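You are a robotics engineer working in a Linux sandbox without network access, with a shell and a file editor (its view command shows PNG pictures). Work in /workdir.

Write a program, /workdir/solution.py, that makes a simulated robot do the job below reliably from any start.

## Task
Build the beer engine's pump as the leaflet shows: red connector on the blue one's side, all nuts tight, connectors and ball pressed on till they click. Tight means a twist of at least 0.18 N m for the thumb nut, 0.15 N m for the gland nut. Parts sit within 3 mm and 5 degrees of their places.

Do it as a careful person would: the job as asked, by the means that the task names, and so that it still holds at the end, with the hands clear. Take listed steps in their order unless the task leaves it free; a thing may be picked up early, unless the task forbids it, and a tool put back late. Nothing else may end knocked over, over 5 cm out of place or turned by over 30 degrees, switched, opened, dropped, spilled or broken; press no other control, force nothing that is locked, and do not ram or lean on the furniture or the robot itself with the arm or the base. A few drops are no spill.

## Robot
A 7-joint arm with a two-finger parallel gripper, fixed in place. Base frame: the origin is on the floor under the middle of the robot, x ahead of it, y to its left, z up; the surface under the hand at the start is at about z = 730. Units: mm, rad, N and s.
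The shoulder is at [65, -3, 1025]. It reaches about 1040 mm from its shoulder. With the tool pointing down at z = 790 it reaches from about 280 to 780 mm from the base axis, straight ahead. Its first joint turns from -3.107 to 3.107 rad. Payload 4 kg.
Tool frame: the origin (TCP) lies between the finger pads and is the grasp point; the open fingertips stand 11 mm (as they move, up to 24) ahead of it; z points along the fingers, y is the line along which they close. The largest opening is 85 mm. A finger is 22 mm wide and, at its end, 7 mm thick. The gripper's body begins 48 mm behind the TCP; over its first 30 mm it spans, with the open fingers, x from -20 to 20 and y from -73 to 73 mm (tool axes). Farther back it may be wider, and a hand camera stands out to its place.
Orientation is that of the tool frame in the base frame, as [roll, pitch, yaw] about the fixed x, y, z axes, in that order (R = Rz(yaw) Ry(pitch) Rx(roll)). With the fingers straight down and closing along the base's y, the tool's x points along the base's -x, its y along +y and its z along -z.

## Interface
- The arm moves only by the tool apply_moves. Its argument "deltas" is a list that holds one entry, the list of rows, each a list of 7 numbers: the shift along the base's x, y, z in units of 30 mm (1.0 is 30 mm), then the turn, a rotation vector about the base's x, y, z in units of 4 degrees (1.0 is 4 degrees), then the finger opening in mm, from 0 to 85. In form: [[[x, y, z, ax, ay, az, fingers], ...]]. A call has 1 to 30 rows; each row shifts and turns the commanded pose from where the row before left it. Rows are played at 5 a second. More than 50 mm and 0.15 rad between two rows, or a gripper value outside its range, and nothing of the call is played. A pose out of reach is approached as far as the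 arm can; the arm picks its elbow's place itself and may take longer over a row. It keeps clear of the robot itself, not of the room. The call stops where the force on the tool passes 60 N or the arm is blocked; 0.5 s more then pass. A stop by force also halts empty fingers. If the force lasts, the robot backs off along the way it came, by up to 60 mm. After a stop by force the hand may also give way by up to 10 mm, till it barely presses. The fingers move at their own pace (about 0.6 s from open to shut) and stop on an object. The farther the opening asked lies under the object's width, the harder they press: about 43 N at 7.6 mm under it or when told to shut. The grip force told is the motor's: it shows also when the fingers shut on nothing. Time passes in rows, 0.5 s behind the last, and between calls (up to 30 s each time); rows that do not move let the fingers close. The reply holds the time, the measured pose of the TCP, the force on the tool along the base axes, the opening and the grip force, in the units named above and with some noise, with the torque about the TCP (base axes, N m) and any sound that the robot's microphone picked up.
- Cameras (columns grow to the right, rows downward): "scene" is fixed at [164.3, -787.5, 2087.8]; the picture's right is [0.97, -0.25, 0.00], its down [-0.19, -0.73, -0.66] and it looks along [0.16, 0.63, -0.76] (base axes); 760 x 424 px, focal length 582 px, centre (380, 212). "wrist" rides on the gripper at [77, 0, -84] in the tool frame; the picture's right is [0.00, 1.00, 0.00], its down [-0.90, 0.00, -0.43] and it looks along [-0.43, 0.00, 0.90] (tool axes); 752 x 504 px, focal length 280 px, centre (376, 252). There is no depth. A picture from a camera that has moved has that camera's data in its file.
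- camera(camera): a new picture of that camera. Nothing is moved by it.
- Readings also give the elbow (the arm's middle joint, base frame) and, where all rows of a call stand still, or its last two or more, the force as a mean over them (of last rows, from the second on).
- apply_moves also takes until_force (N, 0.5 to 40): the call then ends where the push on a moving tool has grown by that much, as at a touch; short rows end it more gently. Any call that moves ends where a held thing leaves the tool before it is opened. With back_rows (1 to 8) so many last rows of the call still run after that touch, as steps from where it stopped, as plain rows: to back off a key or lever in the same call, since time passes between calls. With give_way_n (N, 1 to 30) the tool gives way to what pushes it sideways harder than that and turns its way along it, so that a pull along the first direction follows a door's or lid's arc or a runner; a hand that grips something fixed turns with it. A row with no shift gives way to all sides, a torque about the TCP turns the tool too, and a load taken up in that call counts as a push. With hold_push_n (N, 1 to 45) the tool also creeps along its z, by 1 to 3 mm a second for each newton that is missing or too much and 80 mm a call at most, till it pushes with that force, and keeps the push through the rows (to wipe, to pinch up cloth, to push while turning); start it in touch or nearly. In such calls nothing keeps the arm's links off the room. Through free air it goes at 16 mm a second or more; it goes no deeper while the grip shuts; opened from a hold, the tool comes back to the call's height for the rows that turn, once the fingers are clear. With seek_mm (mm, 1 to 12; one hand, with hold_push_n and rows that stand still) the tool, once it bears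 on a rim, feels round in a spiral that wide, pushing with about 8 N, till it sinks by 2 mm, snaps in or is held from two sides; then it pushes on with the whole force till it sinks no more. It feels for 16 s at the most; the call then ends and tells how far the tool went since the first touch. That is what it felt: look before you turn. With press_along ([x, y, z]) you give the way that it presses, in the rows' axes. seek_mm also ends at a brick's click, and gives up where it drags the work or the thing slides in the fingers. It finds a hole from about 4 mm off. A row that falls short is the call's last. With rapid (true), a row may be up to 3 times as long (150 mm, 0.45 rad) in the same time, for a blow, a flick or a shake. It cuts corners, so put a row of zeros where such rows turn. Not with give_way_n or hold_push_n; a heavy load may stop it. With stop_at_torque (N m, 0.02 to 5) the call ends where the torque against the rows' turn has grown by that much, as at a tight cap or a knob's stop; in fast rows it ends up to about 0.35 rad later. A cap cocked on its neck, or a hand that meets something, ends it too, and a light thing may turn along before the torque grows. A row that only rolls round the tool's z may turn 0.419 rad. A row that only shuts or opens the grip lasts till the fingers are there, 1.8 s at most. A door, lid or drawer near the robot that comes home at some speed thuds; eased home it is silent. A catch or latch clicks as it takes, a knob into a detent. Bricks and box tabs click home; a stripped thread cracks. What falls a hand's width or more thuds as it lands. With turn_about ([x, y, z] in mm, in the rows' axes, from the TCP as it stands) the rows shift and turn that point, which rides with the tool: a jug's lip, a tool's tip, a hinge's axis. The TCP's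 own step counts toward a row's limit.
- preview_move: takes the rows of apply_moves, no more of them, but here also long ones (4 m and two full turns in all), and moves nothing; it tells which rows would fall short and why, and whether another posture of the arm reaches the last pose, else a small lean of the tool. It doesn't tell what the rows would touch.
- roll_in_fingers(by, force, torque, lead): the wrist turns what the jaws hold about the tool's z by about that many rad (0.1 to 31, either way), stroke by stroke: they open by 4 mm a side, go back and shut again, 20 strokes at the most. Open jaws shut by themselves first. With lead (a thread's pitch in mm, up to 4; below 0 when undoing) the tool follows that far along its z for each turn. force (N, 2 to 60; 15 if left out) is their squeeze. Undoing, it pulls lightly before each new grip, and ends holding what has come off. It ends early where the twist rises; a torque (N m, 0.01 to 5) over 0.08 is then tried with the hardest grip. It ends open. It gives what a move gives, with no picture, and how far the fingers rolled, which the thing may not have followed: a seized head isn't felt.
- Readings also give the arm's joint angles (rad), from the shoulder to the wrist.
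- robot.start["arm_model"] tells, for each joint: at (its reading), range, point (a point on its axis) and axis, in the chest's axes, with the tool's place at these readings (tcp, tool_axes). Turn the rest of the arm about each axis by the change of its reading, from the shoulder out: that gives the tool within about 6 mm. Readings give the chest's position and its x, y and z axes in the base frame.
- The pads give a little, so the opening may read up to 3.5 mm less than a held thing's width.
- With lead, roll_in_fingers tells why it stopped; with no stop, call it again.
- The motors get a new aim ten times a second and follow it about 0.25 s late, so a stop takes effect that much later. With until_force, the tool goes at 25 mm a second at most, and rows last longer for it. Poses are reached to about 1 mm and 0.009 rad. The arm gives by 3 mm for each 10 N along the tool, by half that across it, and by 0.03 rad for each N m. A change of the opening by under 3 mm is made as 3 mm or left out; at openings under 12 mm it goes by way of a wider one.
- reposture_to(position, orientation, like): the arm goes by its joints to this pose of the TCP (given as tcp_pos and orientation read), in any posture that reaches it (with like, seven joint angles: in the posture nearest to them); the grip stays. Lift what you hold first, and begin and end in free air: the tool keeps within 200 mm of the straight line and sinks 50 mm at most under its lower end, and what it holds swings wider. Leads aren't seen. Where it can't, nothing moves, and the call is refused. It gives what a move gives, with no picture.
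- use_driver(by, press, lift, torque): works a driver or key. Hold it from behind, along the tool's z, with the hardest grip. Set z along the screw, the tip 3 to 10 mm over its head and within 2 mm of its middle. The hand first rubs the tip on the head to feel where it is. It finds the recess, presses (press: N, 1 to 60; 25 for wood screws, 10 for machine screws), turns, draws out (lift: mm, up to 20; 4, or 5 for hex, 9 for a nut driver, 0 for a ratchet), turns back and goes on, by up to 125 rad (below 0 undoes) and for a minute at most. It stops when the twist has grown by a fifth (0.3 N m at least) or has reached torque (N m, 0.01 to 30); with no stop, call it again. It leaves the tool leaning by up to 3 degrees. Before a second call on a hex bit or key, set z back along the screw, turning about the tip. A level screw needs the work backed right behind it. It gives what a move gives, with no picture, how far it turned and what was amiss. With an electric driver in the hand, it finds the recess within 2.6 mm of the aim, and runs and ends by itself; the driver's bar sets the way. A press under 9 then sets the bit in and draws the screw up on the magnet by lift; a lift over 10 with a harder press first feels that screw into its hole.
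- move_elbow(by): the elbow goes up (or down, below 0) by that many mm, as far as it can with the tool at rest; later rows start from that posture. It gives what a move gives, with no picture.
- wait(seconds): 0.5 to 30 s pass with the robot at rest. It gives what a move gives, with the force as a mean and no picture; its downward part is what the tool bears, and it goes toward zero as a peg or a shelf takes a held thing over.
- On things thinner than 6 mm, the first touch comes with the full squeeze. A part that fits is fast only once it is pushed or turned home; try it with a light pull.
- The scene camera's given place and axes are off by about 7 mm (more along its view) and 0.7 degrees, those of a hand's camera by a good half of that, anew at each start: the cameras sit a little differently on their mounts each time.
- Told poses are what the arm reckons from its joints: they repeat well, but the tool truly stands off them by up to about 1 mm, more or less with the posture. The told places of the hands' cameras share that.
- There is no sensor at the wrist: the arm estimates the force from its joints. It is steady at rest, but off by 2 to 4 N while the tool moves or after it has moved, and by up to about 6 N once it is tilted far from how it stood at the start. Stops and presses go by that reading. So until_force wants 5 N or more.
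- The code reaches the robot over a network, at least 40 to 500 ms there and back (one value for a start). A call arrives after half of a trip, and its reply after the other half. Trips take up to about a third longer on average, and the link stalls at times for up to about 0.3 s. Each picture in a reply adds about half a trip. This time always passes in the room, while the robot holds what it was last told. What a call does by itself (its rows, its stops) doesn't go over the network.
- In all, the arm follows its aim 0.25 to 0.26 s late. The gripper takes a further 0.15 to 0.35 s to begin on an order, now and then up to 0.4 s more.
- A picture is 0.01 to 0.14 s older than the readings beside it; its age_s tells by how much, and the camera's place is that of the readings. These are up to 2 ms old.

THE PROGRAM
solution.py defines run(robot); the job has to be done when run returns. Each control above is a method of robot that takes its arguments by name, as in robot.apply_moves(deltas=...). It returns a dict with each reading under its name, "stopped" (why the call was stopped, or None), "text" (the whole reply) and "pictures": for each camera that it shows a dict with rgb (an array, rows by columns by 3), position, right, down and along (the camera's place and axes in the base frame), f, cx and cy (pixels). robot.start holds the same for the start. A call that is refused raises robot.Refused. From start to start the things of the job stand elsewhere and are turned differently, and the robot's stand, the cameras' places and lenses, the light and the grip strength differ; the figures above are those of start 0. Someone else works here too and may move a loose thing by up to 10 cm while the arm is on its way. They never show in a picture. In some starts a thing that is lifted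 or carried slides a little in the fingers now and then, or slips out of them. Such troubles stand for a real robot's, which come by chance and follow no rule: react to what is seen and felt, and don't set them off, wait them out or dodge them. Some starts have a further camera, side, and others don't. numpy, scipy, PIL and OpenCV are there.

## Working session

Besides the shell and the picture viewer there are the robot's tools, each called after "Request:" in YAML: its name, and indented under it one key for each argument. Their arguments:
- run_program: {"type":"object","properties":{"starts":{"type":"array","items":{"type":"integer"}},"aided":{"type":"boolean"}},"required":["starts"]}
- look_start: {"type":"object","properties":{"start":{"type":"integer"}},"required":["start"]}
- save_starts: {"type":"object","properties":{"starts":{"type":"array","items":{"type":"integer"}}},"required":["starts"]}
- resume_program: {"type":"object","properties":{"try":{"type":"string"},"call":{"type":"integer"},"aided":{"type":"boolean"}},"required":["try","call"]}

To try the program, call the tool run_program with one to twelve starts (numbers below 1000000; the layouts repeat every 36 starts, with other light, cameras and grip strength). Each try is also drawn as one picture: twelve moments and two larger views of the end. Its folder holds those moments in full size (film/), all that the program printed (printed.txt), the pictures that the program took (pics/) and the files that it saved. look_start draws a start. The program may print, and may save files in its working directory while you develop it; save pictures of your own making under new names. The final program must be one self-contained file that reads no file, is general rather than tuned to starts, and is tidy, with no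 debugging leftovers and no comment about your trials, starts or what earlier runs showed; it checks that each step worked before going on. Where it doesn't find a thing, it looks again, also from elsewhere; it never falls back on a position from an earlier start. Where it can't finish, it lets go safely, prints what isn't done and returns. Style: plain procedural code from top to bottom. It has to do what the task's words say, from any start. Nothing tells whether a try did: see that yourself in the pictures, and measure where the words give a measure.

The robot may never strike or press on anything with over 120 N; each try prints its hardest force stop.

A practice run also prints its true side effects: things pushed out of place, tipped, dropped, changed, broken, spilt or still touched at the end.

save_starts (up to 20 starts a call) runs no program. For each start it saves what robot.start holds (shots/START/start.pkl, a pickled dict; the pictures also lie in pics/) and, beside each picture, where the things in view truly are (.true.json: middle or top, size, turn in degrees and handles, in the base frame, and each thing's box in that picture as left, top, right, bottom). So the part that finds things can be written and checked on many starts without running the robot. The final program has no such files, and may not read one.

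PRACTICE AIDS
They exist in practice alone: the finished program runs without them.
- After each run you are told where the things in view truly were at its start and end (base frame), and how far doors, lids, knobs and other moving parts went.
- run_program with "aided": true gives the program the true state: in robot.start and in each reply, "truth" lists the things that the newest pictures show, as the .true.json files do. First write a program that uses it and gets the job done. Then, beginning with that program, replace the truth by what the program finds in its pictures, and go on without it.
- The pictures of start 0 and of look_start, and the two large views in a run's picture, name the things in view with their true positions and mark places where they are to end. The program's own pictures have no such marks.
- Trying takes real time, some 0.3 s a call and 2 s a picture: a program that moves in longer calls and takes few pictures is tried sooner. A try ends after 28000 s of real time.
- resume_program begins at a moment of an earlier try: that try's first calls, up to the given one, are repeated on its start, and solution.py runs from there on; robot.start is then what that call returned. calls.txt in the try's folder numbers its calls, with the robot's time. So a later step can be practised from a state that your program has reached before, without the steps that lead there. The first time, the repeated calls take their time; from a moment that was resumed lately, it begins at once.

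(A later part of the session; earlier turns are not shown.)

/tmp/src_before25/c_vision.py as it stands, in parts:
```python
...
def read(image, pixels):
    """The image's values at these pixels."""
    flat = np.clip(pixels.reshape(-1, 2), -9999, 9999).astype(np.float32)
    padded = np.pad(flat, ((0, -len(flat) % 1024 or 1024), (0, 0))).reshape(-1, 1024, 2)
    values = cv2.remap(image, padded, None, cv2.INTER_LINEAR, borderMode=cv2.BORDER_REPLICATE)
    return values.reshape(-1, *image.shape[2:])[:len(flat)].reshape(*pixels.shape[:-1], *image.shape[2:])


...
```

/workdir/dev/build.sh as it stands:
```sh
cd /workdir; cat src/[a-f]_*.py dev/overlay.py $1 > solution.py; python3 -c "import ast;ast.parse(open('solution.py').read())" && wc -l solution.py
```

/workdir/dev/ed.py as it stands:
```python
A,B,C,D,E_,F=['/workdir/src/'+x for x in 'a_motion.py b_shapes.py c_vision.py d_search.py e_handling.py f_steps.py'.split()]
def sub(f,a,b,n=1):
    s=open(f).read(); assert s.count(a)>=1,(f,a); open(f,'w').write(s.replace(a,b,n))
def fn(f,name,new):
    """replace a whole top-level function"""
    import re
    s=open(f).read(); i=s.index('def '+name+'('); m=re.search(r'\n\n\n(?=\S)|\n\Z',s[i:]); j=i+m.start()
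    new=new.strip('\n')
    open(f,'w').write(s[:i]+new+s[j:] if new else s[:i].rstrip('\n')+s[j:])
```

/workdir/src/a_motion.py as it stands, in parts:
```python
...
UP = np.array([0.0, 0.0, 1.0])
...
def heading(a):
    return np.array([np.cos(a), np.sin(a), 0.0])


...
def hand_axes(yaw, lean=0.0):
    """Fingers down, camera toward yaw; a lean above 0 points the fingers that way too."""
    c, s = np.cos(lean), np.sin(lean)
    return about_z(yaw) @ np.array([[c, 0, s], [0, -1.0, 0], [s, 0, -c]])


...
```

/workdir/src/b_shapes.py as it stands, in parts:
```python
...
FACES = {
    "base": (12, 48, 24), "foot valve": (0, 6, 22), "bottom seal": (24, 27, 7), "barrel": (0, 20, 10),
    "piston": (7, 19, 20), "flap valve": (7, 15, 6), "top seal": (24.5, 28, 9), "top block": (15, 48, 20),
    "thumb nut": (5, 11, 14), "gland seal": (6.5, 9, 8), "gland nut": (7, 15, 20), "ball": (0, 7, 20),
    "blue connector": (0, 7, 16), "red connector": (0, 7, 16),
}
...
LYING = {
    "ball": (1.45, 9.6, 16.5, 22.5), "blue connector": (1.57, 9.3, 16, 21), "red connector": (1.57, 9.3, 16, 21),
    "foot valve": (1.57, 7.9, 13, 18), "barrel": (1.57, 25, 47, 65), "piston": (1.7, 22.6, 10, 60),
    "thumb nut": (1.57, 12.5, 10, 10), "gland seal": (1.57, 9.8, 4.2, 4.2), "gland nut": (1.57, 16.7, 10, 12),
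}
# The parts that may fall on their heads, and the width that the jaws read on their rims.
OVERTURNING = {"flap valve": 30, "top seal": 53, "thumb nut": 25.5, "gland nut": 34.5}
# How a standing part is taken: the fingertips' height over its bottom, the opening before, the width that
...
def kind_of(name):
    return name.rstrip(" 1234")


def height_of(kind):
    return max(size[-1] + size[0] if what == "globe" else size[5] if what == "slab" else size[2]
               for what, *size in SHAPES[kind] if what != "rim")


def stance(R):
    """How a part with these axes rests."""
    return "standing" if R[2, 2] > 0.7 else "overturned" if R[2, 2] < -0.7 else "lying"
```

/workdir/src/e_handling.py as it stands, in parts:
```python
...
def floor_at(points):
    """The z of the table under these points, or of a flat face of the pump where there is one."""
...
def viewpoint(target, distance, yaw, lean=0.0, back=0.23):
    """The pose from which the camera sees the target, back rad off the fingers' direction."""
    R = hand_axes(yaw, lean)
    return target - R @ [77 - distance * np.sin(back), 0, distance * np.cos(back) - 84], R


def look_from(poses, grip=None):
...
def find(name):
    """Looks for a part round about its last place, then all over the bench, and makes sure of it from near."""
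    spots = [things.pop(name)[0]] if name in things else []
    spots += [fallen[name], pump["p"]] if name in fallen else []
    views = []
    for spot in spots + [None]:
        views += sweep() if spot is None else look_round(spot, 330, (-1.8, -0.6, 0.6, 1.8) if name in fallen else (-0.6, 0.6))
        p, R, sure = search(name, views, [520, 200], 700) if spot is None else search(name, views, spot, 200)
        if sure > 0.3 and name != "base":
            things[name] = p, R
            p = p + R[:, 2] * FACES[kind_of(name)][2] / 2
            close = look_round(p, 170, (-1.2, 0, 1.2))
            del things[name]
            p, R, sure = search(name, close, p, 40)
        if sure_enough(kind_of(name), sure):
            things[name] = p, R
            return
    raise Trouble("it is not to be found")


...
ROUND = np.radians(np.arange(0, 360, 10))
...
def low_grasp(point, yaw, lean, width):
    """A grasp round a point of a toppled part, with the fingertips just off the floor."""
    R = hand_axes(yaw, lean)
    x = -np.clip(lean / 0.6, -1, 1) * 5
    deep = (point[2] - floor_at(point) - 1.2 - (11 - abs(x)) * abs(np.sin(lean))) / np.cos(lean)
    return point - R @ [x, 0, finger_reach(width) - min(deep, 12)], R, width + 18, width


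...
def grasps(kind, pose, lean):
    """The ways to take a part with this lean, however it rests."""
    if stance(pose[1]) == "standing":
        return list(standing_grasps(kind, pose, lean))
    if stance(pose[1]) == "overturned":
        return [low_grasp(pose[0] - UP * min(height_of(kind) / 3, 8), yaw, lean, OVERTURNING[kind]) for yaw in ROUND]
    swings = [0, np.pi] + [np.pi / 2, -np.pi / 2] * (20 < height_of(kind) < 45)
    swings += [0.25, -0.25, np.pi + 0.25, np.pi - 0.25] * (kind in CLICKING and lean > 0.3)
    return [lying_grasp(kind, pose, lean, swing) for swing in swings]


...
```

View /tmp/a.png

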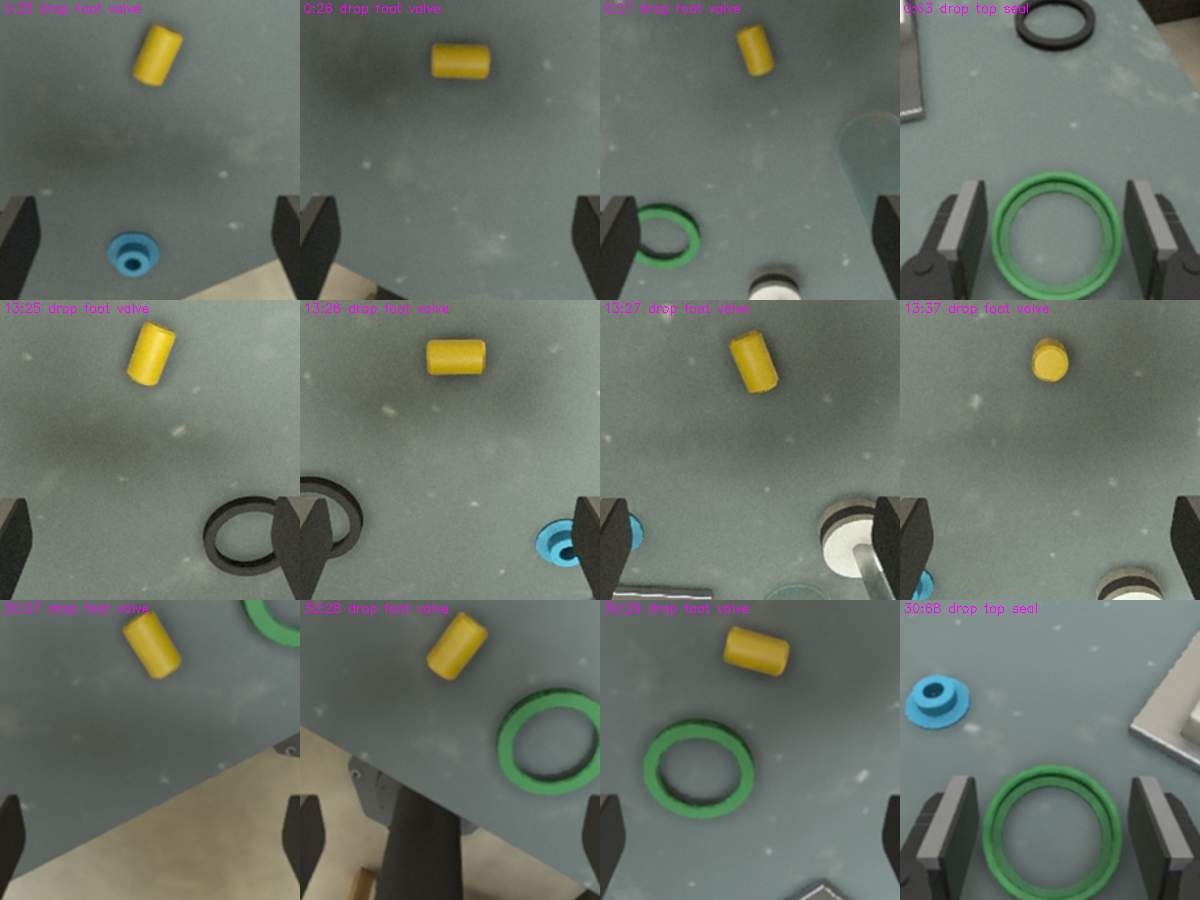

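```bash
cd /workdir; python3 - <<'EOF'
exec(open('/workdir/dev/ed.py').read())
sub(E_,'''    R = hand_axes(yaw, lean)
    x = -np.clip(lean / 0.6, -1, 1) * 5
    deep = (point[2] - floor_at(point) - 1.2 - (11 - abs(x)) * abs(np.sin(lean))) / np.cos(lean)
''','''    R, height = hand_axes(yaw, lean), point[2] - floor_at(point) - 1.2
    x = -np.clip(lean / 0.6, -1, 1) * (11 - min(height / 1.35, 6))
    deep = (height - (11 - abs(x)) * abs(np.sin(lean))) / np.cos(lean)
''')
sub(E_,'''        return [low_grasp(pose[0] - UP * min(height_of(kind) / 3, 8), yaw, lean, OVERTURNING[kind]) for yaw in ROUND]''',
'''        middle = pose[0] - UP * height_of(kind) / 2
        return [low_grasp(middle + 3 * lean * heading(yaw), yaw, lean, OVERTURNING[kind]) for yaw in ROUND]''')
sub(E_,'''            p = p + R[:, 2] * FACES[kind_of(name)][2] / 2
''','''            p = p + R[:, 2] * (LYING[kind_of(name)][2] if stance(R) == "lying" else 5)
''')
sub(B,'"top seal": 53,','"top seal": 47,')
EOF
bash dev/build.sh
```

```text
1713 solution.py
```

Request:
run_program:
  starts: [184,185,187,190,191,192,194,195,199,205,207,214]

```text
start 184: the program ran to its end; ended at 2861 s after 1162 calls; force stops 0; side effects: none; picture: runs/026_start184/film.png
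truly, at the start (base frame, mm): pump base middle [536.0, 424.0, 808.0], turned 132.0 degrees; foot valve middle [391.0, 464.0, 743.0], turned -154.0 degrees; bottom seal middle [389.0, 187.0, 734.0], turned -167.0 degrees; pump barrel middle [588.0, 238.0, 777.0], turned 66.0 degrees; piston middle [364.0, 335.0, 810.0], turned -173.0 degrees; flap valve middle [236.0, 339.0, 736.0], turned -110.0 degrees; top seal middle [250.0, 459.0, 734.0], turned 8.0 degrees; top block middle [773.0, 266.0, 747.0], turned -50.0 degrees; gland seal middle [775.0, -52.0, 734.0], turned -63.0 degrees; thumb nut middle [694.0, -106.0, 737.0], turned -85.0 degrees; thumb nut middle [609.0, 130.0, 737.0], turned 51.0 degrees; thumb nut middle [463.0, 332.0, 737.0], turned -53.0 degrees; thumb nut middle [836.0, 187.0, 737.0], turned -67.0 degrees; gland nut middle [741.0, 56.0, 741.0], turned 129.0 degrees; rod ball middle [857.0, 121.0, 739.0], turned -128.0 degrees; inlet connector middle [700.0, 169.0, 739.0], turned 28.0 degrees
truly, at the end (base frame, mm): pump base middle [512.0, 414.0, 808.0], turned 130.0 degrees; bottom seal middle [499.0, 402.0, 760.0], turned -64.0 degrees; pump barrel middle [498.0, 402.0, 811.0], turned 87.0 degrees; piston middle [498.0, 402.0, 851.0], turned 177.0 degrees; top seal middle [498.0, 402.0, 857.0], turned -21.0 degrees; top block middle [612.0, 228.0, 747.0], turned -31.0 degrees; gland seal middle [775.0, -52.0, 734.0], turned -63.0 degrees; thumb nut middle [694.0, -106.0, 737.0], turned -85.0 degrees; thumb nut middle [609.0, 130.0, 737.0], turned 51.0 degrees; thumb nut middle [463.0, 332.0, 737.0], turned -53.0 degrees; thumb nut middle [836.0, 187.0, 737.0], turned -67.0 degrees; gland nut middle [741.0, 56.0, 741.0], turned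 129.0 degrees; rod ball middle [857.0, 121.0, 739.0], turned -128.0 degrees; inlet connector middle [700.0, 169.0, 739.0], turned 28.0 degrees; outlet connector middle [654.0, -12.0, 739.0], turned 145.0 degrees; leaflet middle [746.0, 560.0, 863.0], turned -48.0 degrees
6 fitted; flap valve@214 heard: thud; 379 top block: it does not go on; top block@382 heard: thud | stopped in row 3: the held thing left the tool; 383 top block: it slipped out of the fingers; 444 top block: it is not to be found; 504 top block: it is not to be found; 564 top block: it is not to be found; 624 freeing the hand: it is not to be found; 683 freeing the hand: it is not to be found; 743 freeing the hand: it is not to be found; 804 freeing the hand: it is not to be found; 863 freeing the hand:

start 185: the program ran to its end; ended at 2081 s after 739 calls; force stops 0; side effects: none; picture: runs/026_start185/film.png
truly, at the start (base frame, mm): pump base middle [479.0, 523.0, 808.0], turned -58.0 degrees; foot valve middle [447.0, 169.0, 743.0], turned -59.0 degrees; bottom seal middle [145.0, 441.0, 734.0], turned 26.0 degrees; pump barrel middle [52.0, 612.0, 777.0], turned 80.0 degrees; piston middle [325.0, 853.0, 810.0], turned -78.0 degrees; flap valve middle [287.0, 547.0, 736.0], turned 159.0 degrees; top seal middle [173.0, 590.0, 734.0], turned -112.0 degrees; top block middle [616.0, 310.0, 747.0], turned 46.0 degrees; gland seal middle [556.0, 171.0, 734.0], turned 41.0 degrees; thumb nut middle [545.0, 226.0, 737.0], turned 20.0 degrees; thumb nut middle [499.0, 298.0, 737.0], turned -18.0 degrees; thumb nut middle [744.0, 390.0, 737.0], turned -49.0 degrees; thumb nut middle [488.0, 75.0, 737.0], turned -20.0 degrees; gland nut middle [574.0, 417.0, 741.0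], turned 87.0 degrees; rod ball middle [491.0, 143.0, 739.0], turned 151.0 degrees; inlet connector middle [294.0, 340.0, 739.0], turned -128.0 degrees
truly, at the end (base frame, mm): pump base middle [437.0, 490.0, 808.0], turned -62.0 degrees; bottom seal middle [452.0, 498.0, 760.0], turned -27.0 degrees; pump barrel middle [453.0, 498.0, 811.0], turned 18.0 degrees; piston middle [453.0, 499.0, 851.0], turned 113.0 degrees; top block middle [453.0, 498.0, 871.0], turned -62.0 degrees; thumb nut middle [399.0, 515.0, 882.0], turned 60.0 degrees; thumb nut middle [507.0, 481.0, 882.0], turned -51.0 degrees; thumb nut middle [436.0, 444.0, 882.0], turned -51.0 degrees; thumb nut middle [470.0, 552.0, 882.0], turned -11.0 degrees; gland nut middle [453.0, 498.0, 891.0], turned 78.0 degrees; rod ball middle [453.0, 499.0, 934.0], turned 138.0 degrees; inlet connector middle [385.0, 463.0, 776.0], turned -60.0 degrees; outlet connector middle [418.0, 480.0, 894.0], turned -168.0 degrees; leaflet middle [626.0, 712.0, 863.0], turned -44.0 degrees
16 fitted; flap valve@221 heard: thud; 283 top block: it has slid in the fingers; 302 top block: it has slid in the fingers; thumb nut 4@443 stopped in row 6: the held thing left the tool; the commande; 444 thumb nut 4: it slipped out of the fingers

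start 187: the program ran to its end; ended at 2324 s after 782 calls; force stops 0; side effects: none; picture: runs/026_start187/film.png
truly, at the start (base frame, mm): pump base middle [590.0, 9.0, 808.0], turned 17.0 degrees; foot valve middle [367.0, 143.0, 743.0], turned -155.0 degrees; bottom seal middle [675.0, 404.0, 734.0], turned -121.0 degrees; pump barrel middle [511.0, 210.0, 777.0], turned -114.0 degrees; piston middle [638.0, 295.0, 810.0], turned -16.0 degrees; flap valve middle [413.0, 227.0, 736.0], turned 86.0 degrees; top seal middle [409.0, 331.0, 734.0], turned 172.0 degrees; top block middle [582.0, -215.0, 747.0], turned -21.0 degrees; gland seal middle [420.0, -78.0, 734.0], turned -77.0 degrees; thumb nut middle [620.0, -420.0, 737.0], turned -89.0 degrees; thumb nut middle [407.0, -405.0, 737.0], turned -7.0 degrees; thumb nut middle [364.0, 59.0, 737.0], turned -123.0 degrees; thumb nut middle [488.0, -386.0, 737.0], turned 156.0 degrees; gland nut middle [435.0, -134.0, 741.0], turned 38.0 degrees; rod ball middle [451.0, 33.0, 739.0], turned 114.0 degrees; inlet connector middle [356.0, -389.0, 739.0], turned 5.0 degrees
truly, at the end (base frame, mm): pump base middle [590.0, 9.0, 808.0], turned 17.0 degrees; bottom seal middle [585.0, 26.0, 760.0], turned -134.0 degrees; pump barrel middle [585.0, 26.0, 811.0], turned -112.0 degrees; piston middle [586.0, 26.0, 851.0], turned -38.0 degrees; flap valve middle [586.0, 26.0, 799.0], turned 58.0 degrees; top block middle [586.0, 26.0, 871.0], turned 17.0 degrees; thumb nut middle [635.0, -1.0, 882.0], turned -79.0 degrees; thumb nut middle [535.0, 52.0, 882.0], turned 23.0 degrees; thumb nut middle [611.0, 76.0, 882.0], turned -146.0 degrees; thumb nut middle [559.0, -24.0, 882.0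], turned 179.0 degrees; gland nut middle [586.0, 26.0, 891.0], turned -21.0 degrees; rod ball middle [586.0, 26.0, 934.0], turned -62.0 degrees; inlet connector middle [608.0, -47.0, 776.0], turned 18.0 degrees; outlet connector middle [597.0, -12.0, 894.0], turned -3.0 degrees; leaflet middle [828.0, 52.0, 863.0], turned -94.0 degrees
16 fitted; flap valve@202 heard: thud; thumb nut 1@273 stopped in row 3: the held thing left the tool; the commande; 274 thumb nut 1: it slipped out of the fingers; thumb nut 2@334 stopped in row 6: the held thing left the tool; the commande; 335 thumb nut 2: it slipped out of the fingers; 397 thumb nut 2: it is not to be found; thumb nut 3@449 heard: thud | stopped in row 5: the held thing left the tool; 450 thumb nut 3: it slipped out of the fingers

start 190: the program ran to its end; ended at 2267 s after 651 calls; force stops 0; side effects: none; picture: runs/026_start190/film.png
truly, at the start (base frame, mm): pump base middle [508.0, -57.0, 808.0], turned 19.0 degrees; foot valve middle [374.0, -81.0, 743.0], turned -80.0 degrees; bottom seal middle [352.0, 119.0, 734.0], turned 53.0 degrees; pump barrel middle [431.0, 271.0, 777.0], turned 2.0 degrees; piston middle [534.0, 397.0, 810.0], turned 127.0 degrees; flap valve middle [447.0, 136.0, 736.0], turned 30.0 degrees; top seal middle [405.0, 407.0, 734.0], turned -157.0 degrees; top block middle [557.0, -278.0, 747.0], turned 128.0 degrees; gland seal middle [534.0, 82.0, 734.0], turned -26.0 degrees; thumb nut middle [322.0, 19.0, 737.0], turned -14.0 degrees; thumb nut middle [312.0, -106.0, 737.0], turned 93.0 degrees; thumb nut middle [436.0, -263.0, 737.0], turned -77.0 degrees; thumb nut middle [566.0, -462.0, 737.0], turned 19.0 degrees; gland nut middle [309.0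, -188.0, 741.0], turned -92.0 degrees; rod ball middle [627.0, -417.0, 739.0], turned 158.0 degrees; inlet connector middle [390.0, -369.0, 739.0], turned 44.0 degrees
truly, at the end (base frame, mm): pump base middle [508.0, -57.0, 808.0], turned 19.0 degrees; bottom seal middle [501.0, -40.0, 760.0], turned 52.0 degrees; pump barrel middle [503.0, -41.0, 811.0], turned -29.0 degrees; piston middle [502.0, -42.0, 851.0], turned 85.0 degrees; top block middle [502.0, -41.0, 871.0], turned 19.0 degrees; thumb nut middle [527.0, 10.0, 882.0], turned -26.0 degrees; thumb nut middle [451.0, -16.0, 882.0], turned 80.0 degrees; thumb nut middle [478.0, -92.0, 882.0], turned -64.0 degrees; thumb nut middle [553.0, -65.0, 882.0], turned 20.0 degrees; gland nut middle [502.0, -41.0, 891.0], turned -136.0 degrees; rod ball middle [502.0, -42.0, 934.0], turned 89.0 degrees; inlet connector middle [527.0, -112.0, 776.0], turned 17.0 degrees; outlet connector middle [515.0, -78.0, 895.0], turned 16.0 degrees; leaflet middle [748.0, 31.0, 863.0], turned -86.0 degrees
16 fitted;

start 191: the program ran to its end; ended at 1277 s after 698 calls; force stops 0; side effects: none; picture: runs/026_start191/film.png
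truly, at the start (base frame, mm): pump base middle [347.0, 407.0, 808.0], turned -47.0 degrees; foot valve middle [131.0, 449.0, 743.0], turned 59.0 degrees; bottom seal middle [276.0, 557.0, 734.0], turned -86.0 degrees; pump barrel middle [419.0, 761.0, 777.0], turned 42.0 degrees; piston middle [45.0, 588.0, 810.0], turned -117.0 degrees; flap valve middle [109.0, 506.0, 736.0], turned -82.0 degrees; top seal middle [242.0, 678.0, 734.0], turned -149.0 degrees; top block middle [454.0, 591.0, 747.0], turned -153.0 degrees; gland seal middle [412.0, 175.0, 734.0], turned 137.0 degrees; thumb nut middle [184.0, 402.0, 737.0], turned -73.0 degrees; thumb nut middle [525.0, 477.0, 737.0], turned 113.0 degrees; thumb nut middle [615.0, 65.0, 737.0], turned 155.0 degrees; thumb nut middle [656.0, 118.0, 737.0], turned -11.0 degrees; gland nut middle [773.0, 283.0, 741.0], turned -115.0 degrees; rod ball middle [306.0, 260.0, 739.0], turned 139.0 degrees; inlet connector middle [560.0, -5.0, 739.0], turned 81.0 degrees
truly, at the end (base frame, mm): pump base middle [347.0, 407.0, 808.0], turned -47.0 degrees; foot valve middle [360.0, 418.0, 769.0], turned 22.0 degrees; bottom seal middle [360.0, 419.0, 760.0], turned -114.0 degrees; pump barrel middle [583.0, 257.0, 756.0], turned 68.0 degrees; piston middle [45.0, 588.0, 810.0], turned -117.0 degrees; flap valve middle [109.0, 506.0, 736.0], turned -82.0 degrees; top seal middle [242.0, 678.0, 734.0], turned -149.0 degrees; top block middle [454.0, 591.0, 747.0], turned -153.0 degrees; gland seal middle [412.0, 175.0, 734.0], turned 137.0 degrees; thumb nut middle [184.0, 402.0, 737.0], turned -73.0 degrees; thumb nut middle [525.0, 477.0, 737.0], turned 113.0 degrees; thumb nut middle [615.0, 65.0, 737.0], turned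 155.0 degrees; thumb nut middle [656.0, 118.0, 737.0], turned -11.0 degrees; gland nut middle [773.0, 283.0, 741.0], turned -115.0 degrees; rod ball middle [306.0, 260.0, 739.0], turned 139.0 degrees; inlet connector middle [560.0, -5.0, 739.0], turned 81.0 degrees
2 fitted; barrel@118 heard: thud | stopped in row 6: the held thing left the tool; 119 barrel: it slipped out of the fingers; 160 barrel: it is not to be found; 201 barrel: it is not to be found; 242 barrel: it is not to be found; 283 barrel: it is not to be found; 324 freeing the hand: it is not to be found; 366 freeing the hand: it is not to be found; 408 freeing the hand: it is not to be found; 449 freeing the hand: it is not to be found; 491 freeing the hand: it is not to be found; 531 lifting the han

start 192: the program ran to its end; ended at 757 s after 418 calls; force stops 0; side effects: none; picture: runs/026_start192/film.png
truly, at the start (base frame, mm): pump base middle [371.0, 462.0, 808.0], turned -129.0 degrees; foot valve middle [-10.0, 620.0, 743.0], turned -110.0 degrees; bottom seal middle [333.0, 744.0, 734.0], turned -124.0 degrees; pump barrel middle [272.0, 621.0, 777.0], turned -124.0 degrees; piston middle [158.0, 774.0, 810.0], turned -36.0 degrees; flap valve middle [109.0, 659.0, 736.0], turned 165.0 degrees; top seal middle [181.0, 488.0, 734.0], turned 72.0 degrees; top block middle [599.0, 385.0, 747.0], turned -163.0 degrees; gland seal middle [689.0, 229.0, 734.0], turned 31.0 degrees; thumb nut middle [211.0, 413.0, 737.0], turned 112.0 degrees; thumb nut middle [379.0, 227.0, 737.0], turned 12.0 degrees; thumb nut middle [244.0, 289.0, 737.0], turned -46.0 degrees; thumb nut middle [619.0, 144.0, 737.0], turned 18.0 degrees; gland nut middle [286.0, 341.0,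 741.0], turned 141.0 degrees; rod ball middle [512.0, 210.0, 739.0], turned -118.0 degrees; inlet connector middle [350.0, 306.0, 739.0], turned 24.0 degrees
truly, at the end (base frame, mm): pump base middle [371.0, 462.0, 808.0], turned -129.0 degrees; bottom seal middle [384.0, 450.0, 760.0], turned -145.0 degrees; pump barrel middle [384.0, 452.0, 811.0], turned -143.0 degrees; piston middle [385.0, 452.0, 851.0], turned -64.0 degrees; flap valve middle [385.0, 453.0, 799.0], turned 126.0 degrees; top seal middle [385.0, 452.0, 857.0], turned 43.0 degrees; top block middle [513.0, 334.0, 747.0], turned -163.0 degrees; gland seal middle [689.0, 229.0, 734.0], turned 31.0 degrees; thumb nut middle [211.0, 413.0, 737.0], turned 112.0 degrees; thumb nut middle [379.0, 227.0, 737.0], turned 12.0 degrees; thumb nut middle [244.0, 289.0, 737.0], turned -46.0 degrees; thumb nut middle [619.0, 144.0, 737.0], turned 18.0 degrees; gland nut middle [286.0, 341.0, 741.0], turned 141.0 degrees; rod ball middle [512.0, 210.0, 739.0], turned -118.0 degrees; inlet connector middle [350.0, 306.0, 739.0], turned 24.0 degrees; outlet connector middle [570.0, 252.0, 739.0], turned 59.0 degrees
6 fitted; flap valve@211 heard: thud; 294 top block: it is not to be found; 324 top block: it is not to be found; 355 top block: it is not to be found; 385 top block: it is not to be found; 416 top block: it is not to be found

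start 194: the program ran to its end; ended at 2264 s after 786 calls; force stops 0; side effects: none; picture: runs/026_start194/film.png
truly, at the start (base frame, mm): pump base middle [422.0, 297.0, 808.0], turned -138.0 degrees; foot valve middle [239.0, 310.0, 743.0], turned -80.0 degrees; bottom seal middle [196.0, 377.0, 734.0], turned -113.0 degrees; pump barrel middle [177.0, 536.0, 777.0], turned -95.0 degrees; piston middle [303.0, 356.0, 810.0], turned 139.0 degrees; flap valve middle [465.0, 450.0, 736.0], turned 105.0 degrees; top seal middle [592.0, 394.0, 734.0], turned -145.0 degrees; top block middle [575.0, 216.0, 747.0], turned 32.0 degrees; gland seal middle [504.0, 400.0, 734.0], turned -161.0 degrees; thumb nut middle [312.0, 243.0, 737.0], turned 41.0 degrees; thumb nut middle [861.0, 117.0, 737.0], turned -160.0 degrees; thumb nut middle [652.0, 105.0, 737.0], turned -163.0 degrees; thumb nut middle [625.0, 57.0, 737.0], turned -166.0 degrees; gland nut middle [634.0, 302.0, 741.0], turned -53.0 degrees; rod ball middle [408.0, 126.0, 739.0], turned 153.0 degrees; inlet connector middle [502.0, 75.0, 739.0], turned -118.0 degrees
truly, at the end (base frame, mm): pump base middle [422.0, 296.0, 808.0], turned -138.0 degrees; bottom seal middle [435.0, 283.0, 760.0], turned -139.0 degrees; pump barrel middle [434.0, 284.0, 811.0], turned -133.0 degrees; piston middle [434.0, 284.0, 851.0], turned 112.0 degrees; top block middle [434.0, 283.0, 871.0], turned -139.0 degrees; thumb nut middle [377.0, 286.0, 882.0], turned -15.0 degrees; thumb nut middle [490.0, 280.0, 882.0], turned -165.0 degrees; thumb nut middle [437.0, 340.0, 882.0], turned -158.0 degrees; thumb nut middle [431.0, 227.0, 882.0], turned -171.0 degrees; gland nut middle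 [434.0, 283.0, 891.0], turned -145.0 degrees; rod ball middle [406.0, 126.0, 739.0], turned 147.0 degrees; outlet connector middle [408.0, 313.0, 894.0], turned 1.0 degrees
15 fitted; flap valve@176 heard: thud; 611 ball: it could not be gripped; 639 ball: it could not be gripped; 687 ball: it could not be gripped; 765 ball: it could not be gripped; 784 ball: it could not be gripped

start 195: the program ran to its end; ended at 1739 s after 626 calls; force stops 0; side effects: none; picture: runs/026_start195/film.png
truly, at the start (base frame, mm): pump base middle [508.0, 51.0, 808.0], turned 97.0 degrees; foot valve middle [370.0, 248.0, 743.0], turned 11.0 degrees; bottom seal middle [375.0, 390.0, 734.0], turned -70.0 degrees; pump barrel middle [597.0, 354.0, 777.0], turned 40.0 degrees; piston middle [516.0, 381.0, 810.0], turned -62.0 degrees; flap valve middle [459.0, 286.0, 736.0], turned -172.0 degrees; top seal middle [797.0, 314.0, 734.0], turned 65.0 degrees; top block middle [625.0, -230.0, 747.0], turned -178.0 degrees; gland seal middle [457.0, -246.0, 734.0], turned 65.0 degrees; thumb nut middle [411.0, 220.0, 737.0], turned -77.0 degrees; thumb nut middle [568.0, -433.0, 737.0], turned 179.0 degrees; thumb nut middle [409.0, -93.0, 737.0], turned -38.0 degrees; thumb nut middle [677.0, -400.0, 737.0], turned -15.0 degrees; gland nut middle [510.0, -518.0, 741.0], turned -82.0 degrees; rod ball middle [390.0, -463.0, 739.0], turned -164.0 degrees; inlet connector middle [461.0, -147.0, 739.0], turned 132.0 degrees
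truly, at the end (base frame, mm): pump base middle [508.0, 51.0, 808.0], turned 97.0 degrees; bottom seal middle [490.0, 48.0, 760.0], turned -112.0 degrees; pump barrel middle [492.0, 48.0, 811.0], turned 18.0 degrees; piston middle [492.0, 48.0, 851.0], turned -94.0 degrees; top block middle [491.0, 48.0, 871.0], turned 97.0 degrees; thumb nut middle [536.0, 14.0, 882.0], turned -169.0 degrees; thumb nut middle [525.0, 93.0, 882.0], turned -133.0 degrees; thumb nut middle [446.0, 83.0, 882.0], turned -50.0 degrees; thumb nut middle [456.0, 4.0, 882.0], turned -18.0 degrees; gland nut middle [491.0, 48.0, 891.0], turned -49.0 degrees; rod ball middle [492.0, 48.0, 934.0], turned -102.0 degrees; inlet connector middle [567.0, 58.0, 776.0], turned -135.0 degrees; outlet connector middle [531.0, 53.0, 895.0], turned -125.0 degrees
16 fitted;

start 199: the program ran to its end; ended at 2315 s after 945 calls; force stops 0; side effects: none; picture: runs/026_start199/film.png
truly, at the start (base frame, mm): pump base middle [384.0, 384.0, 808.0], turned -45.0 degrees; foot valve middle [471.0, 555.0, 743.0], turned -52.0 degrees; bottom seal middle [264.0, 266.0, 734.0], turned -7.0 degrees; pump barrel middle [321.0, 543.0, 777.0], turned 160.0 degrees; piston middle [299.0, 781.0, 810.0], turned 130.0 degrees; flap valve middle [245.0, 592.0, 736.0], turned -3.0 degrees; top seal middle [409.0, 731.0, 734.0], turned 57.0 degrees; top block middle [589.0, 315.0, 747.0], turned -62.0 degrees; gland seal middle [376.0, 223.0, 734.0], turned 136.0 degrees; thumb nut middle [235.0, 429.0, 737.0], turned -46.0 degrees; thumb nut middle [555.0, 451.0, 737.0], turned -86.0 degrees; thumb nut middle [484.0, 126.0, 737.0], turned -77.0 degrees; thumb nut middle [654.0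, -37.0, 737.0], turned 1.0 degrees; gland nut middle [469.0, 466.0, 741.0], turned -20.0 degrees; rod ball middle [528.0, 212.0, 739.0], turned 58.0 degrees; inlet connector middle [511.0, 74.0, 739.0], turned 88.0 degrees
truly, at the end (base frame, mm): pump base middle [383.0, 384.0, 808.0], turned -45.0 degrees; bottom seal middle [396.0, 397.0, 760.0], turned -11.0 degrees; pump barrel middle [396.0, 397.0, 811.0], turned 147.0 degrees; piston middle [396.0, 397.0, 851.0], turned 101.0 degrees; top block middle [396.0, 396.0, 871.0], turned -45.0 degrees; thumb nut middle [396.0, 452.0, 882.0], turned -89.0 degrees; thumb nut middle [396.0, 339.0, 882.0], turned -111.0 degrees; thumb nut middle [453.0, 396.0, 882.0], turned -121.0 degrees; thumb nut middle [339.0, 396.0, 882.0], turned -21.0 degrees; gland nut middle [396.0, 396.0, 891.0], turned -26.0 degrees; rod ball middle [396.0, 397.0, 934.0], turned 144.0 degrees; inlet connector middle [342.0, 343.0, 776.0], turned -54.0 degrees; outlet connector middle [368.0, 369.0, 895.0], turned 62.0 degrees; leaflet middle [654.0, 581.0, 863.0], turned -52.0 degrees
16 fitted; 246 piston: it does not go on; 361 piston: it does not go on; piston@364 heard: thud | stopped in row 1: the held thing left the tool; 365 piston: it slipped out of the fingers

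start 205: the program did not end by itself; ended at 124 s after 77 calls; force stops 0; side effects: none; picture: runs/026_start205/film.png
truly, at the start (base frame, mm): pump base middle [524.0, 540.0, 808.0], turned -140.0 degrees; foot valve middle [386.0, 640.0, 743.0], turned 2.0 degrees; bottom seal middle [208.0, 642.0, 734.0], turned 41.0 degrees; pump barrel middle [194.0, 542.0, 777.0], turned 136.0 degrees; piston middle [283.0, 422.0, 810.0], turned -173.0 degrees; flap valve middle [284.0, 619.0, 736.0], turned 120.0 degrees; top seal middle [415.0, 394.0, 734.0], turned 109.0 degrees; top block middle [796.0, 210.0, 747.0], turned -142.0 degrees; gland seal middle [645.0, 417.0, 734.0], turned -54.0 degrees; thumb nut middle [437.0, 686.0, 737.0], turned 59.0 degrees; thumb nut middle [330.0, 546.0, 737.0], turned -133.0 degrees; thumb nut middle [681.0, 372.0, 737.0], turned 74.0 degrees; thumb nut middle [435.0, 254.0, 737.0], turned 162.0 degrees; gland nut middle [539.0, 187.0, 741.0], turned -138.0 degrees; rod ball middle [639.0, 100.0, 739.0], turned 103.0 degrees; inlet connector middle [550.0, 343.0, 739.0], turned 160.0 degrees
truly, at the end (base frame, mm): pump base middle [470.0, 501.0, 808.0], turned -144.0 degrees; foot valve middle [386.0, 640.0, 743.0], turned 2.0 degrees; bottom seal middle [208.0, 642.0, 734.0], turned 41.0 degrees; pump barrel middle [194.0, 542.0, 777.0], turned 136.0 degrees; piston middle [283.0, 422.0, 810.0], turned -173.0 degrees; flap valve middle [284.0, 619.0, 736.0], turned 120.0 degrees; top seal middle [623.0, 259.0, 734.0], turned 78.0 degrees; thumb nut middle [437.0, 686.0, 737.0], turned 59.0 degrees; thumb nut middle [330.0, 546.0, 737.0], turned -133.0 degrees; thumb nut middle [681.0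, 372.0, 737.0], turned 74.0 degrees; thumb nut middle [435.0, 254.0, 737.0], turned 162.0 degrees; gland nut middle [539.0, 187.0, 741.0], turned -138.0 degrees; rod ball middle [639.0, 100.0, 739.0], turned 103.0 degrees; inlet connector middle [550.0, 343.0, 739.0], turned 160.0 degrees; outlet connector middle [597.0, 393.0, 739.0], turned 86.0 degrees; leaflet middle [645.0, 747.0, 863.0], turned -40.0 degrees

start 207: the program ran to its end; ended at 1658 s after 795 calls; force stops 0; side effects: none; picture: runs/026_start207/film.png
truly, at the start (base frame, mm): pump base middle [355.0, 356.0, 808.0], turned -45.0 degrees; foot valve middle [471.0, 211.0, 743.0], turned 78.0 degrees; bottom seal middle [123.0, 449.0, 734.0], turned -127.0 degrees; pump barrel middle [455.0, 600.0, 777.0], turned -176.0 degrees; piston middle [256.0, 513.0, 810.0], turned 41.0 degrees; flap valve middle [387.0, 541.0, 736.0], turned 143.0 degrees; top seal middle [136.0, 638.0, 734.0], turned -126.0 degrees; top block middle [580.0, 288.0, 747.0], turned 30.0 degrees; gland seal middle [407.0, 204.0, 734.0], turned -19.0 degrees; thumb nut middle [657.0, 3.0, 737.0], turned -85.0 degrees; thumb nut middle [732.0, 87.0, 737.0], turned 86.0 degrees; thumb nut middle [292.0, 202.0, 737.0], turned -39.0 degrees; thumb nut middle [486.0, 46.0, 737.0], turned 123.0 degrees; gland nut middle [590.0, 41.0, 741.0], turned 66.0 degrees; rod ball middle [643.0, 104.0, 739.0], turned 165.0 degrees; inlet connector middle [527.0, 121.0, 739.0], turned -52.0 degrees
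truly, at the end (base frame, mm): pump base middle [355.0, 356.0, 808.0], turned -45.0 degrees; foot valve middle [367.0, 368.0, 769.0], turned 93.0 degrees; bottom seal middle [367.0, 369.0, 760.0], turned -160.0 degrees; pump barrel middle [100.0, 516.0, 777.0], turned -146.0 degrees; piston middle [256.0, 513.0, 810.0], turned 41.0 degrees; flap valve middle [387.0, 541.0, 736.0], turned 143.0 degrees; top seal middle [136.0, 638.0, 734.0], turned -126.0 degrees; top block middle [580.0, 288.0, 747.0], turned 30.0 degrees; gland seal middle [407.0, 204.0, 734.0], turned -19.0 degrees; thumb nut middle [657.0, 3.0, 737.0], turned -85.0 degrees; thumb nut middle [732.0, 87.0, 737.0], turned 86.0 degrees; thumb nut middle [292.0, 202.0, 737.0], turned -39.0 degrees; thumb nut middle [486.0, 46.0, 737.0], turned 123.0 degrees; gland nut middle [590.0, 41.0, 741.0], turned 66.0 degrees; rod ball middle [643.0, 104.0, 739.0], turned 165.0 degrees; inlet connector middle [527.0, 121.0, 739.0], turned -52.0 degrees
2 fitted; barrel@140 heard: thud | stopped in row 6: the held thing left the tool; 141 barrel: it slipped out of the fingers; 188 barrel: it is not to be found; 235 barrel: it is not to be found; 281 barrel: it is not to be found; 329 barrel: it is not to be found; 374 freeing the hand: it is not to be found; 421 freeing the hand: it is not to be found; 468 freeing the hand: it is not to be found; 515 freeing the hand: it is not to be found; 561 freeing the hand: it is not to be found; 607 lifting the han

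start 214: the program ran to its end; ended at 1517 s after 573 calls; force stops 0; side effects: eng nut3 on the floor; picture: runs/026_start214/film.png
truly, at the start (base frame, mm): pump base middle [535.0, 366.0, 808.0], turned -44.0 degrees; foot valve middle [195.0, 364.0, 743.0], turned -39.0 degrees; bottom seal middle [337.0, 429.0, 734.0], turned 169.0 degrees; pump barrel middle [276.0, 339.0, 777.0], turned 46.0 degrees; piston middle [211.0, 484.0, 810.0], turned -63.0 degrees; flap valve middle [304.0, 656.0, 736.0], turned -14.0 degrees; top seal middle [344.0, 202.0, 734.0], turned -34.0 degrees; top block middle [670.0, 255.0, 747.0], turned -146.0 degrees; gland seal middle [495.0, 250.0, 734.0], turned 34.0 degrees; thumb nut middle [566.0, 20.0, 737.0], turned -118.0 degrees; thumb nut middle [553.0, 98.0, 737.0], turned -149.0 degrees; thumb nut middle [444.0, 80.0, 737.0], turned -16.0 degrees; thumb nut middle [400.0, 140.0, 737.0], turned 43.0 degrees; gland nut middle [622.0, 93.0, 741.0], turned -57.0 degrees; rod ball middle [490.0, 122.0, 739.0], turned 80.0 degrees; inlet connector middle [641.0, -33.0, 739.0], turned 152.0 degrees
truly, at the end (base frame, mm): pump base middle [535.0, 366.0, 808.0], turned -44.0 degrees; bottom seal middle [547.0, 379.0, 760.0], turned 167.0 degrees; pump barrel middle [548.0, 379.0, 811.0], turned 32.0 degrees; piston middle [548.0, 379.0, 851.0], turned -96.0 degrees; flap valve middle [549.0, 379.0, 799.0], turned -34.0 degrees; top block middle [548.0, 379.0, 871.0], turned -44.0 degrees; gland seal middle [495.0, 250.0, 734.0], turned 34.0 degrees; thumb nut middle [491.0, 378.0, 882.0], turned -124.0 degrees; thumb nut middle [604.0, 379.0, 882.0], turned -150.0 degrees; thumb nut middle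 [547.0, 435.0, 882.0], turned -8.0 degrees; gland nut middle [622.0, 93.0, 741.0], turned -57.0 degrees; rod ball middle [490.0, 122.0, 739.0], turned 80.0 degrees; inlet connector middle [641.0, -33.0, 739.0], turned 152.0 degrees; outlet connector middle [733.0, 28.0, 739.0], turned 153.0 degrees; pump spares carton middle [1018.0, 255.0, 780.0], turned -52.0 degrees; leaflet middle [673.0, 510.0, 863.0], turned -44.0 degrees
10 fitted; 246 top block: it has slid in the fingers; thumb nut 1@290 stopped in row 5: the held thing left the tool; the commande; 291 thumb nut 1: it slipped out of the fingers; thumb nut 1@292 heard: thud, thud; 432 thumb nut 4: it is not to be found; 467 thumb nut 4: it is not to be found; 502 thumb nut 4: it is not to be found; 536 thumb nut 4: it is not to be found; 571 thumb nut 4: it is not to be found
```

```bash
cd /workdir; ls; ls runs | tail -30; wc -l src/*.py; cat dev/o.sh; cat dev/build.sh; cat dev/overlay.py
```

```text
dev
pics
runs
shots
solution.py
src
start0
tab.py
021_start150
021_start152
021_start153
021_start157
021_start166
021_start174
022_start157
023_start0
023_start22
023_start30
024_start0
024_start13
024_start3
024_start30
024_start9
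025_start0
025_start13
025_start30
026_start184
026_start185
026_start187
026_start190
026_start191
026_start192
026_start194
026_start195
026_start199
026_start205
026_start207
026_start214
  302 src/a_motion.py
  103 src/b_shapes.py
  205 src/c_vision.py
  172 src/d_search.py
  431 src/e_handling.py
  427 src/f_steps.py
 1640 total
# usage: o.sh run from to
awk -v a=$2 -v b=$3 '{ if ($1+0>0) n=$1+0; if (n>=a && n<=b) print }' /workdir/runs/$1/out.txt | sed "s/take_standing\///; s/('tcp', array(/t/; s/('part', array(/P/; s/]))/]/; s/  */ /g; s/\[ /[/g; s/np.float64//; s/until_force/uf/; s/look_from/lf/; s/array//g" | grep -v "settle" | cut -c1-${4:-200}
cd /workdir; cat src/[a-f]_*.py dev/overlay.py $1 > solution.py; python3 -c "import ast;ast.parse(open('solution.py').read())" && wc -l solution.py

# ================================================================ development log
import sys, pickle, traceback, time, functools, re
np.set_printoptions(precision=2, suppress=True, linewidth=200)
DEV = dict(pics=[], calls=0, step='', truth=None, events=[])
def _stack():
    return '/'.join(f.name for f in traceback.extract_stack()[:-2] if f.name in globals() and f.name not in ('run', '_run', 'play', 'move', 'shift', 'note', 'do_step', 'put_on', 'take_to_fit', '_stack', 'persist') and not f.name.startswith('_'))
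def _rel(p):
    return (p - pump['p']) @ pump['R'] if 'p' in pump else p
class _Spy:
    def __init__(s, r): s.r, s.Refused, s.start = r, r.Refused, r.start
    def __getattr__(s, n):
        def f(**k):
            DEV['calls'] += 1
            try: rep = getattr(s.r, n)(**k)
            except s.Refused as e:
                print('   REFUSED', n, e); raise
            if n == 'camera':
                DEV['truth'] = rep.get('truth')
                DEV['pics'].append(dict(tag=DEV['step'] + ':' + _stack(), call=DEV['calls'], p=arm['p'], R=arm['R'], w=arm['width'], held=arm['held'], hold=arm.get('hold'), trim=arm['trim'], pump=(pump.get('p'), pump.get('R'), dict(pump['fitted'])), things=dict(things), truth=rep.get('truth')))
                print('  %d pic %d %s' % (DEV['calls'], len(DEV['pics']), _stack()))
            else:
                p = np.array(rep['tcp_pos']); R = Rotation.from_euler('xyz', rep['orientation']).as_matrix(); DEV['t'] = rep['time']
                extra = ' | '.join(l for l in rep['text'].split('\n') if re.search('heard|stopped|rolled|short|felt', l))
                print('  %d %.0fs %s %s %s' % (DEV['calls'], rep['time'], _stack(), '' if n == 'apply_moves' else n, ','.join('%s=%s' % x for x in k.items() if x[0] in ('until_force', 'hold_push_n'))),
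                      ('part', _rel(p + R @ arm['hold'][0])) if arm['held'] else ('tcp', p), 'F', np.array(rep['wrist_force']), 'w', rep['gripper_width'], rep['grip_force'], 'q', np.array(rep['joint angles'])[[2, 4, 5, 6]], extra)
                if 'left the tool' in extra or 'thud' in extra or 'crack' in extra: DEV['events'].append('%s@%d %s' % (DEV['step'], DEV['calls'], extra[:60]))
            return rep
        return f
def _trace(name, show):
    g = globals()[name]
    def _w(*a, **k):
        r = g(*a, **k); 
        try: print('    >', name, *show(a, r))
        except Exception as e: print('    >', name, 'LOGERR', e)
        return r
    globals()[name] = _w
_fit = fit
def fit(*a, **k):
    r = _fit(*a, **k); DEV.setdefault('sh', []).append(round(r[2], 2)); del DEV['sh'][:-3]; return r
_trace('check_hold', lambda a, r: (arm['held'], (r[0] - held_pose()[0]) @ arm['R'], round(r[2], 2)))
_trace('check_firm', lambda a, r: (DEV['sh'][-2:],))
_trace('confirm', lambda a, r: (a[0], r, things[a[0]][0], things[a[0]][1][:, 2], DEV['sh'][-1]))
_trace('refit_pump', lambda a, r: (r and round(r, 2), pump['p'], DEV['sh'][-1]))
_trace('sight', lambda a, r: (a[0], r, DEV['sh'][-1]))
_trace('seen_in_place', lambda a, r: (a[0], r, pump['fitted'][a[0]], DEV['sh'][-2:], round(DEV['paint'], 2), [(_rel(np.array(t['centre'])), t['tilt']) for t in DEV['truth'] or [] if np.linalg.norm((np.array(t['centre']) - on_pump(*pump['fitted'][a[0]]))[:2]) < 15 and a[0].split()[0][:4] in t['name'].replace('inlet', 'blue').replace('outlet', 'red ')]))
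_paint = paint
def paint(*a):
    DEV['paint'] = _paint(*a); return DEV['paint']
_trace('search', lambda a, r: (a[0], r[0], r[1] is not None and r[1][:, 2], round(r[2], 2)))
_trace('survey', lambda a, r: (pump['p'], arm['trim'], len(things), len(room['columns'])))
def _dump():
    pickle.dump(DEV['pics'], open('pics.pkl', 'wb'))
_do = do_step
def do_step(*s):
    DEV['step'] = s[0]; print('==', s[0], DEV['calls'])
    pickle.dump(({k: v for k, v in arm.items() if k not in ('robot', 'reply') and not isinstance(k, tuple)}, things, {k: v for k, v in pump.items() if k != 'views'}, dict(room, fallen=fallen)), open('state%d.pkl' % DEV['calls'], 'wb'))
    try: return _do(*s)
    finally: _dump()
def print(*a, _print=print, **k):
    e = sys.exc_info()[1]
    if e is not None and sys._getframe(1).f_code.co_name == 'persist':
        DEV['events'].append('%d %s' % (DEV['calls'], a[0]))
        if not isinstance(e, Trouble): traceback.print_exc(file=sys.stdout); DEV['events'].append('CRASH')
    _print(*a, **k)
_run = run
def run(robot):
    so = sys.stdout; sys.stdout = open('out.txt', 'w', buffering=1)
    try: _run(_Spy(robot))
    except Exception as e:
        traceback.print_exc(file=sys.stdout); DEV['events'].append('CRASH %s %r' % (DEV['step'], e))
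    _dump(); sys.stdout = so
    print(len(pump['fitted']), 'fitted;', '; '.join(DEV['events'])[:500])
```

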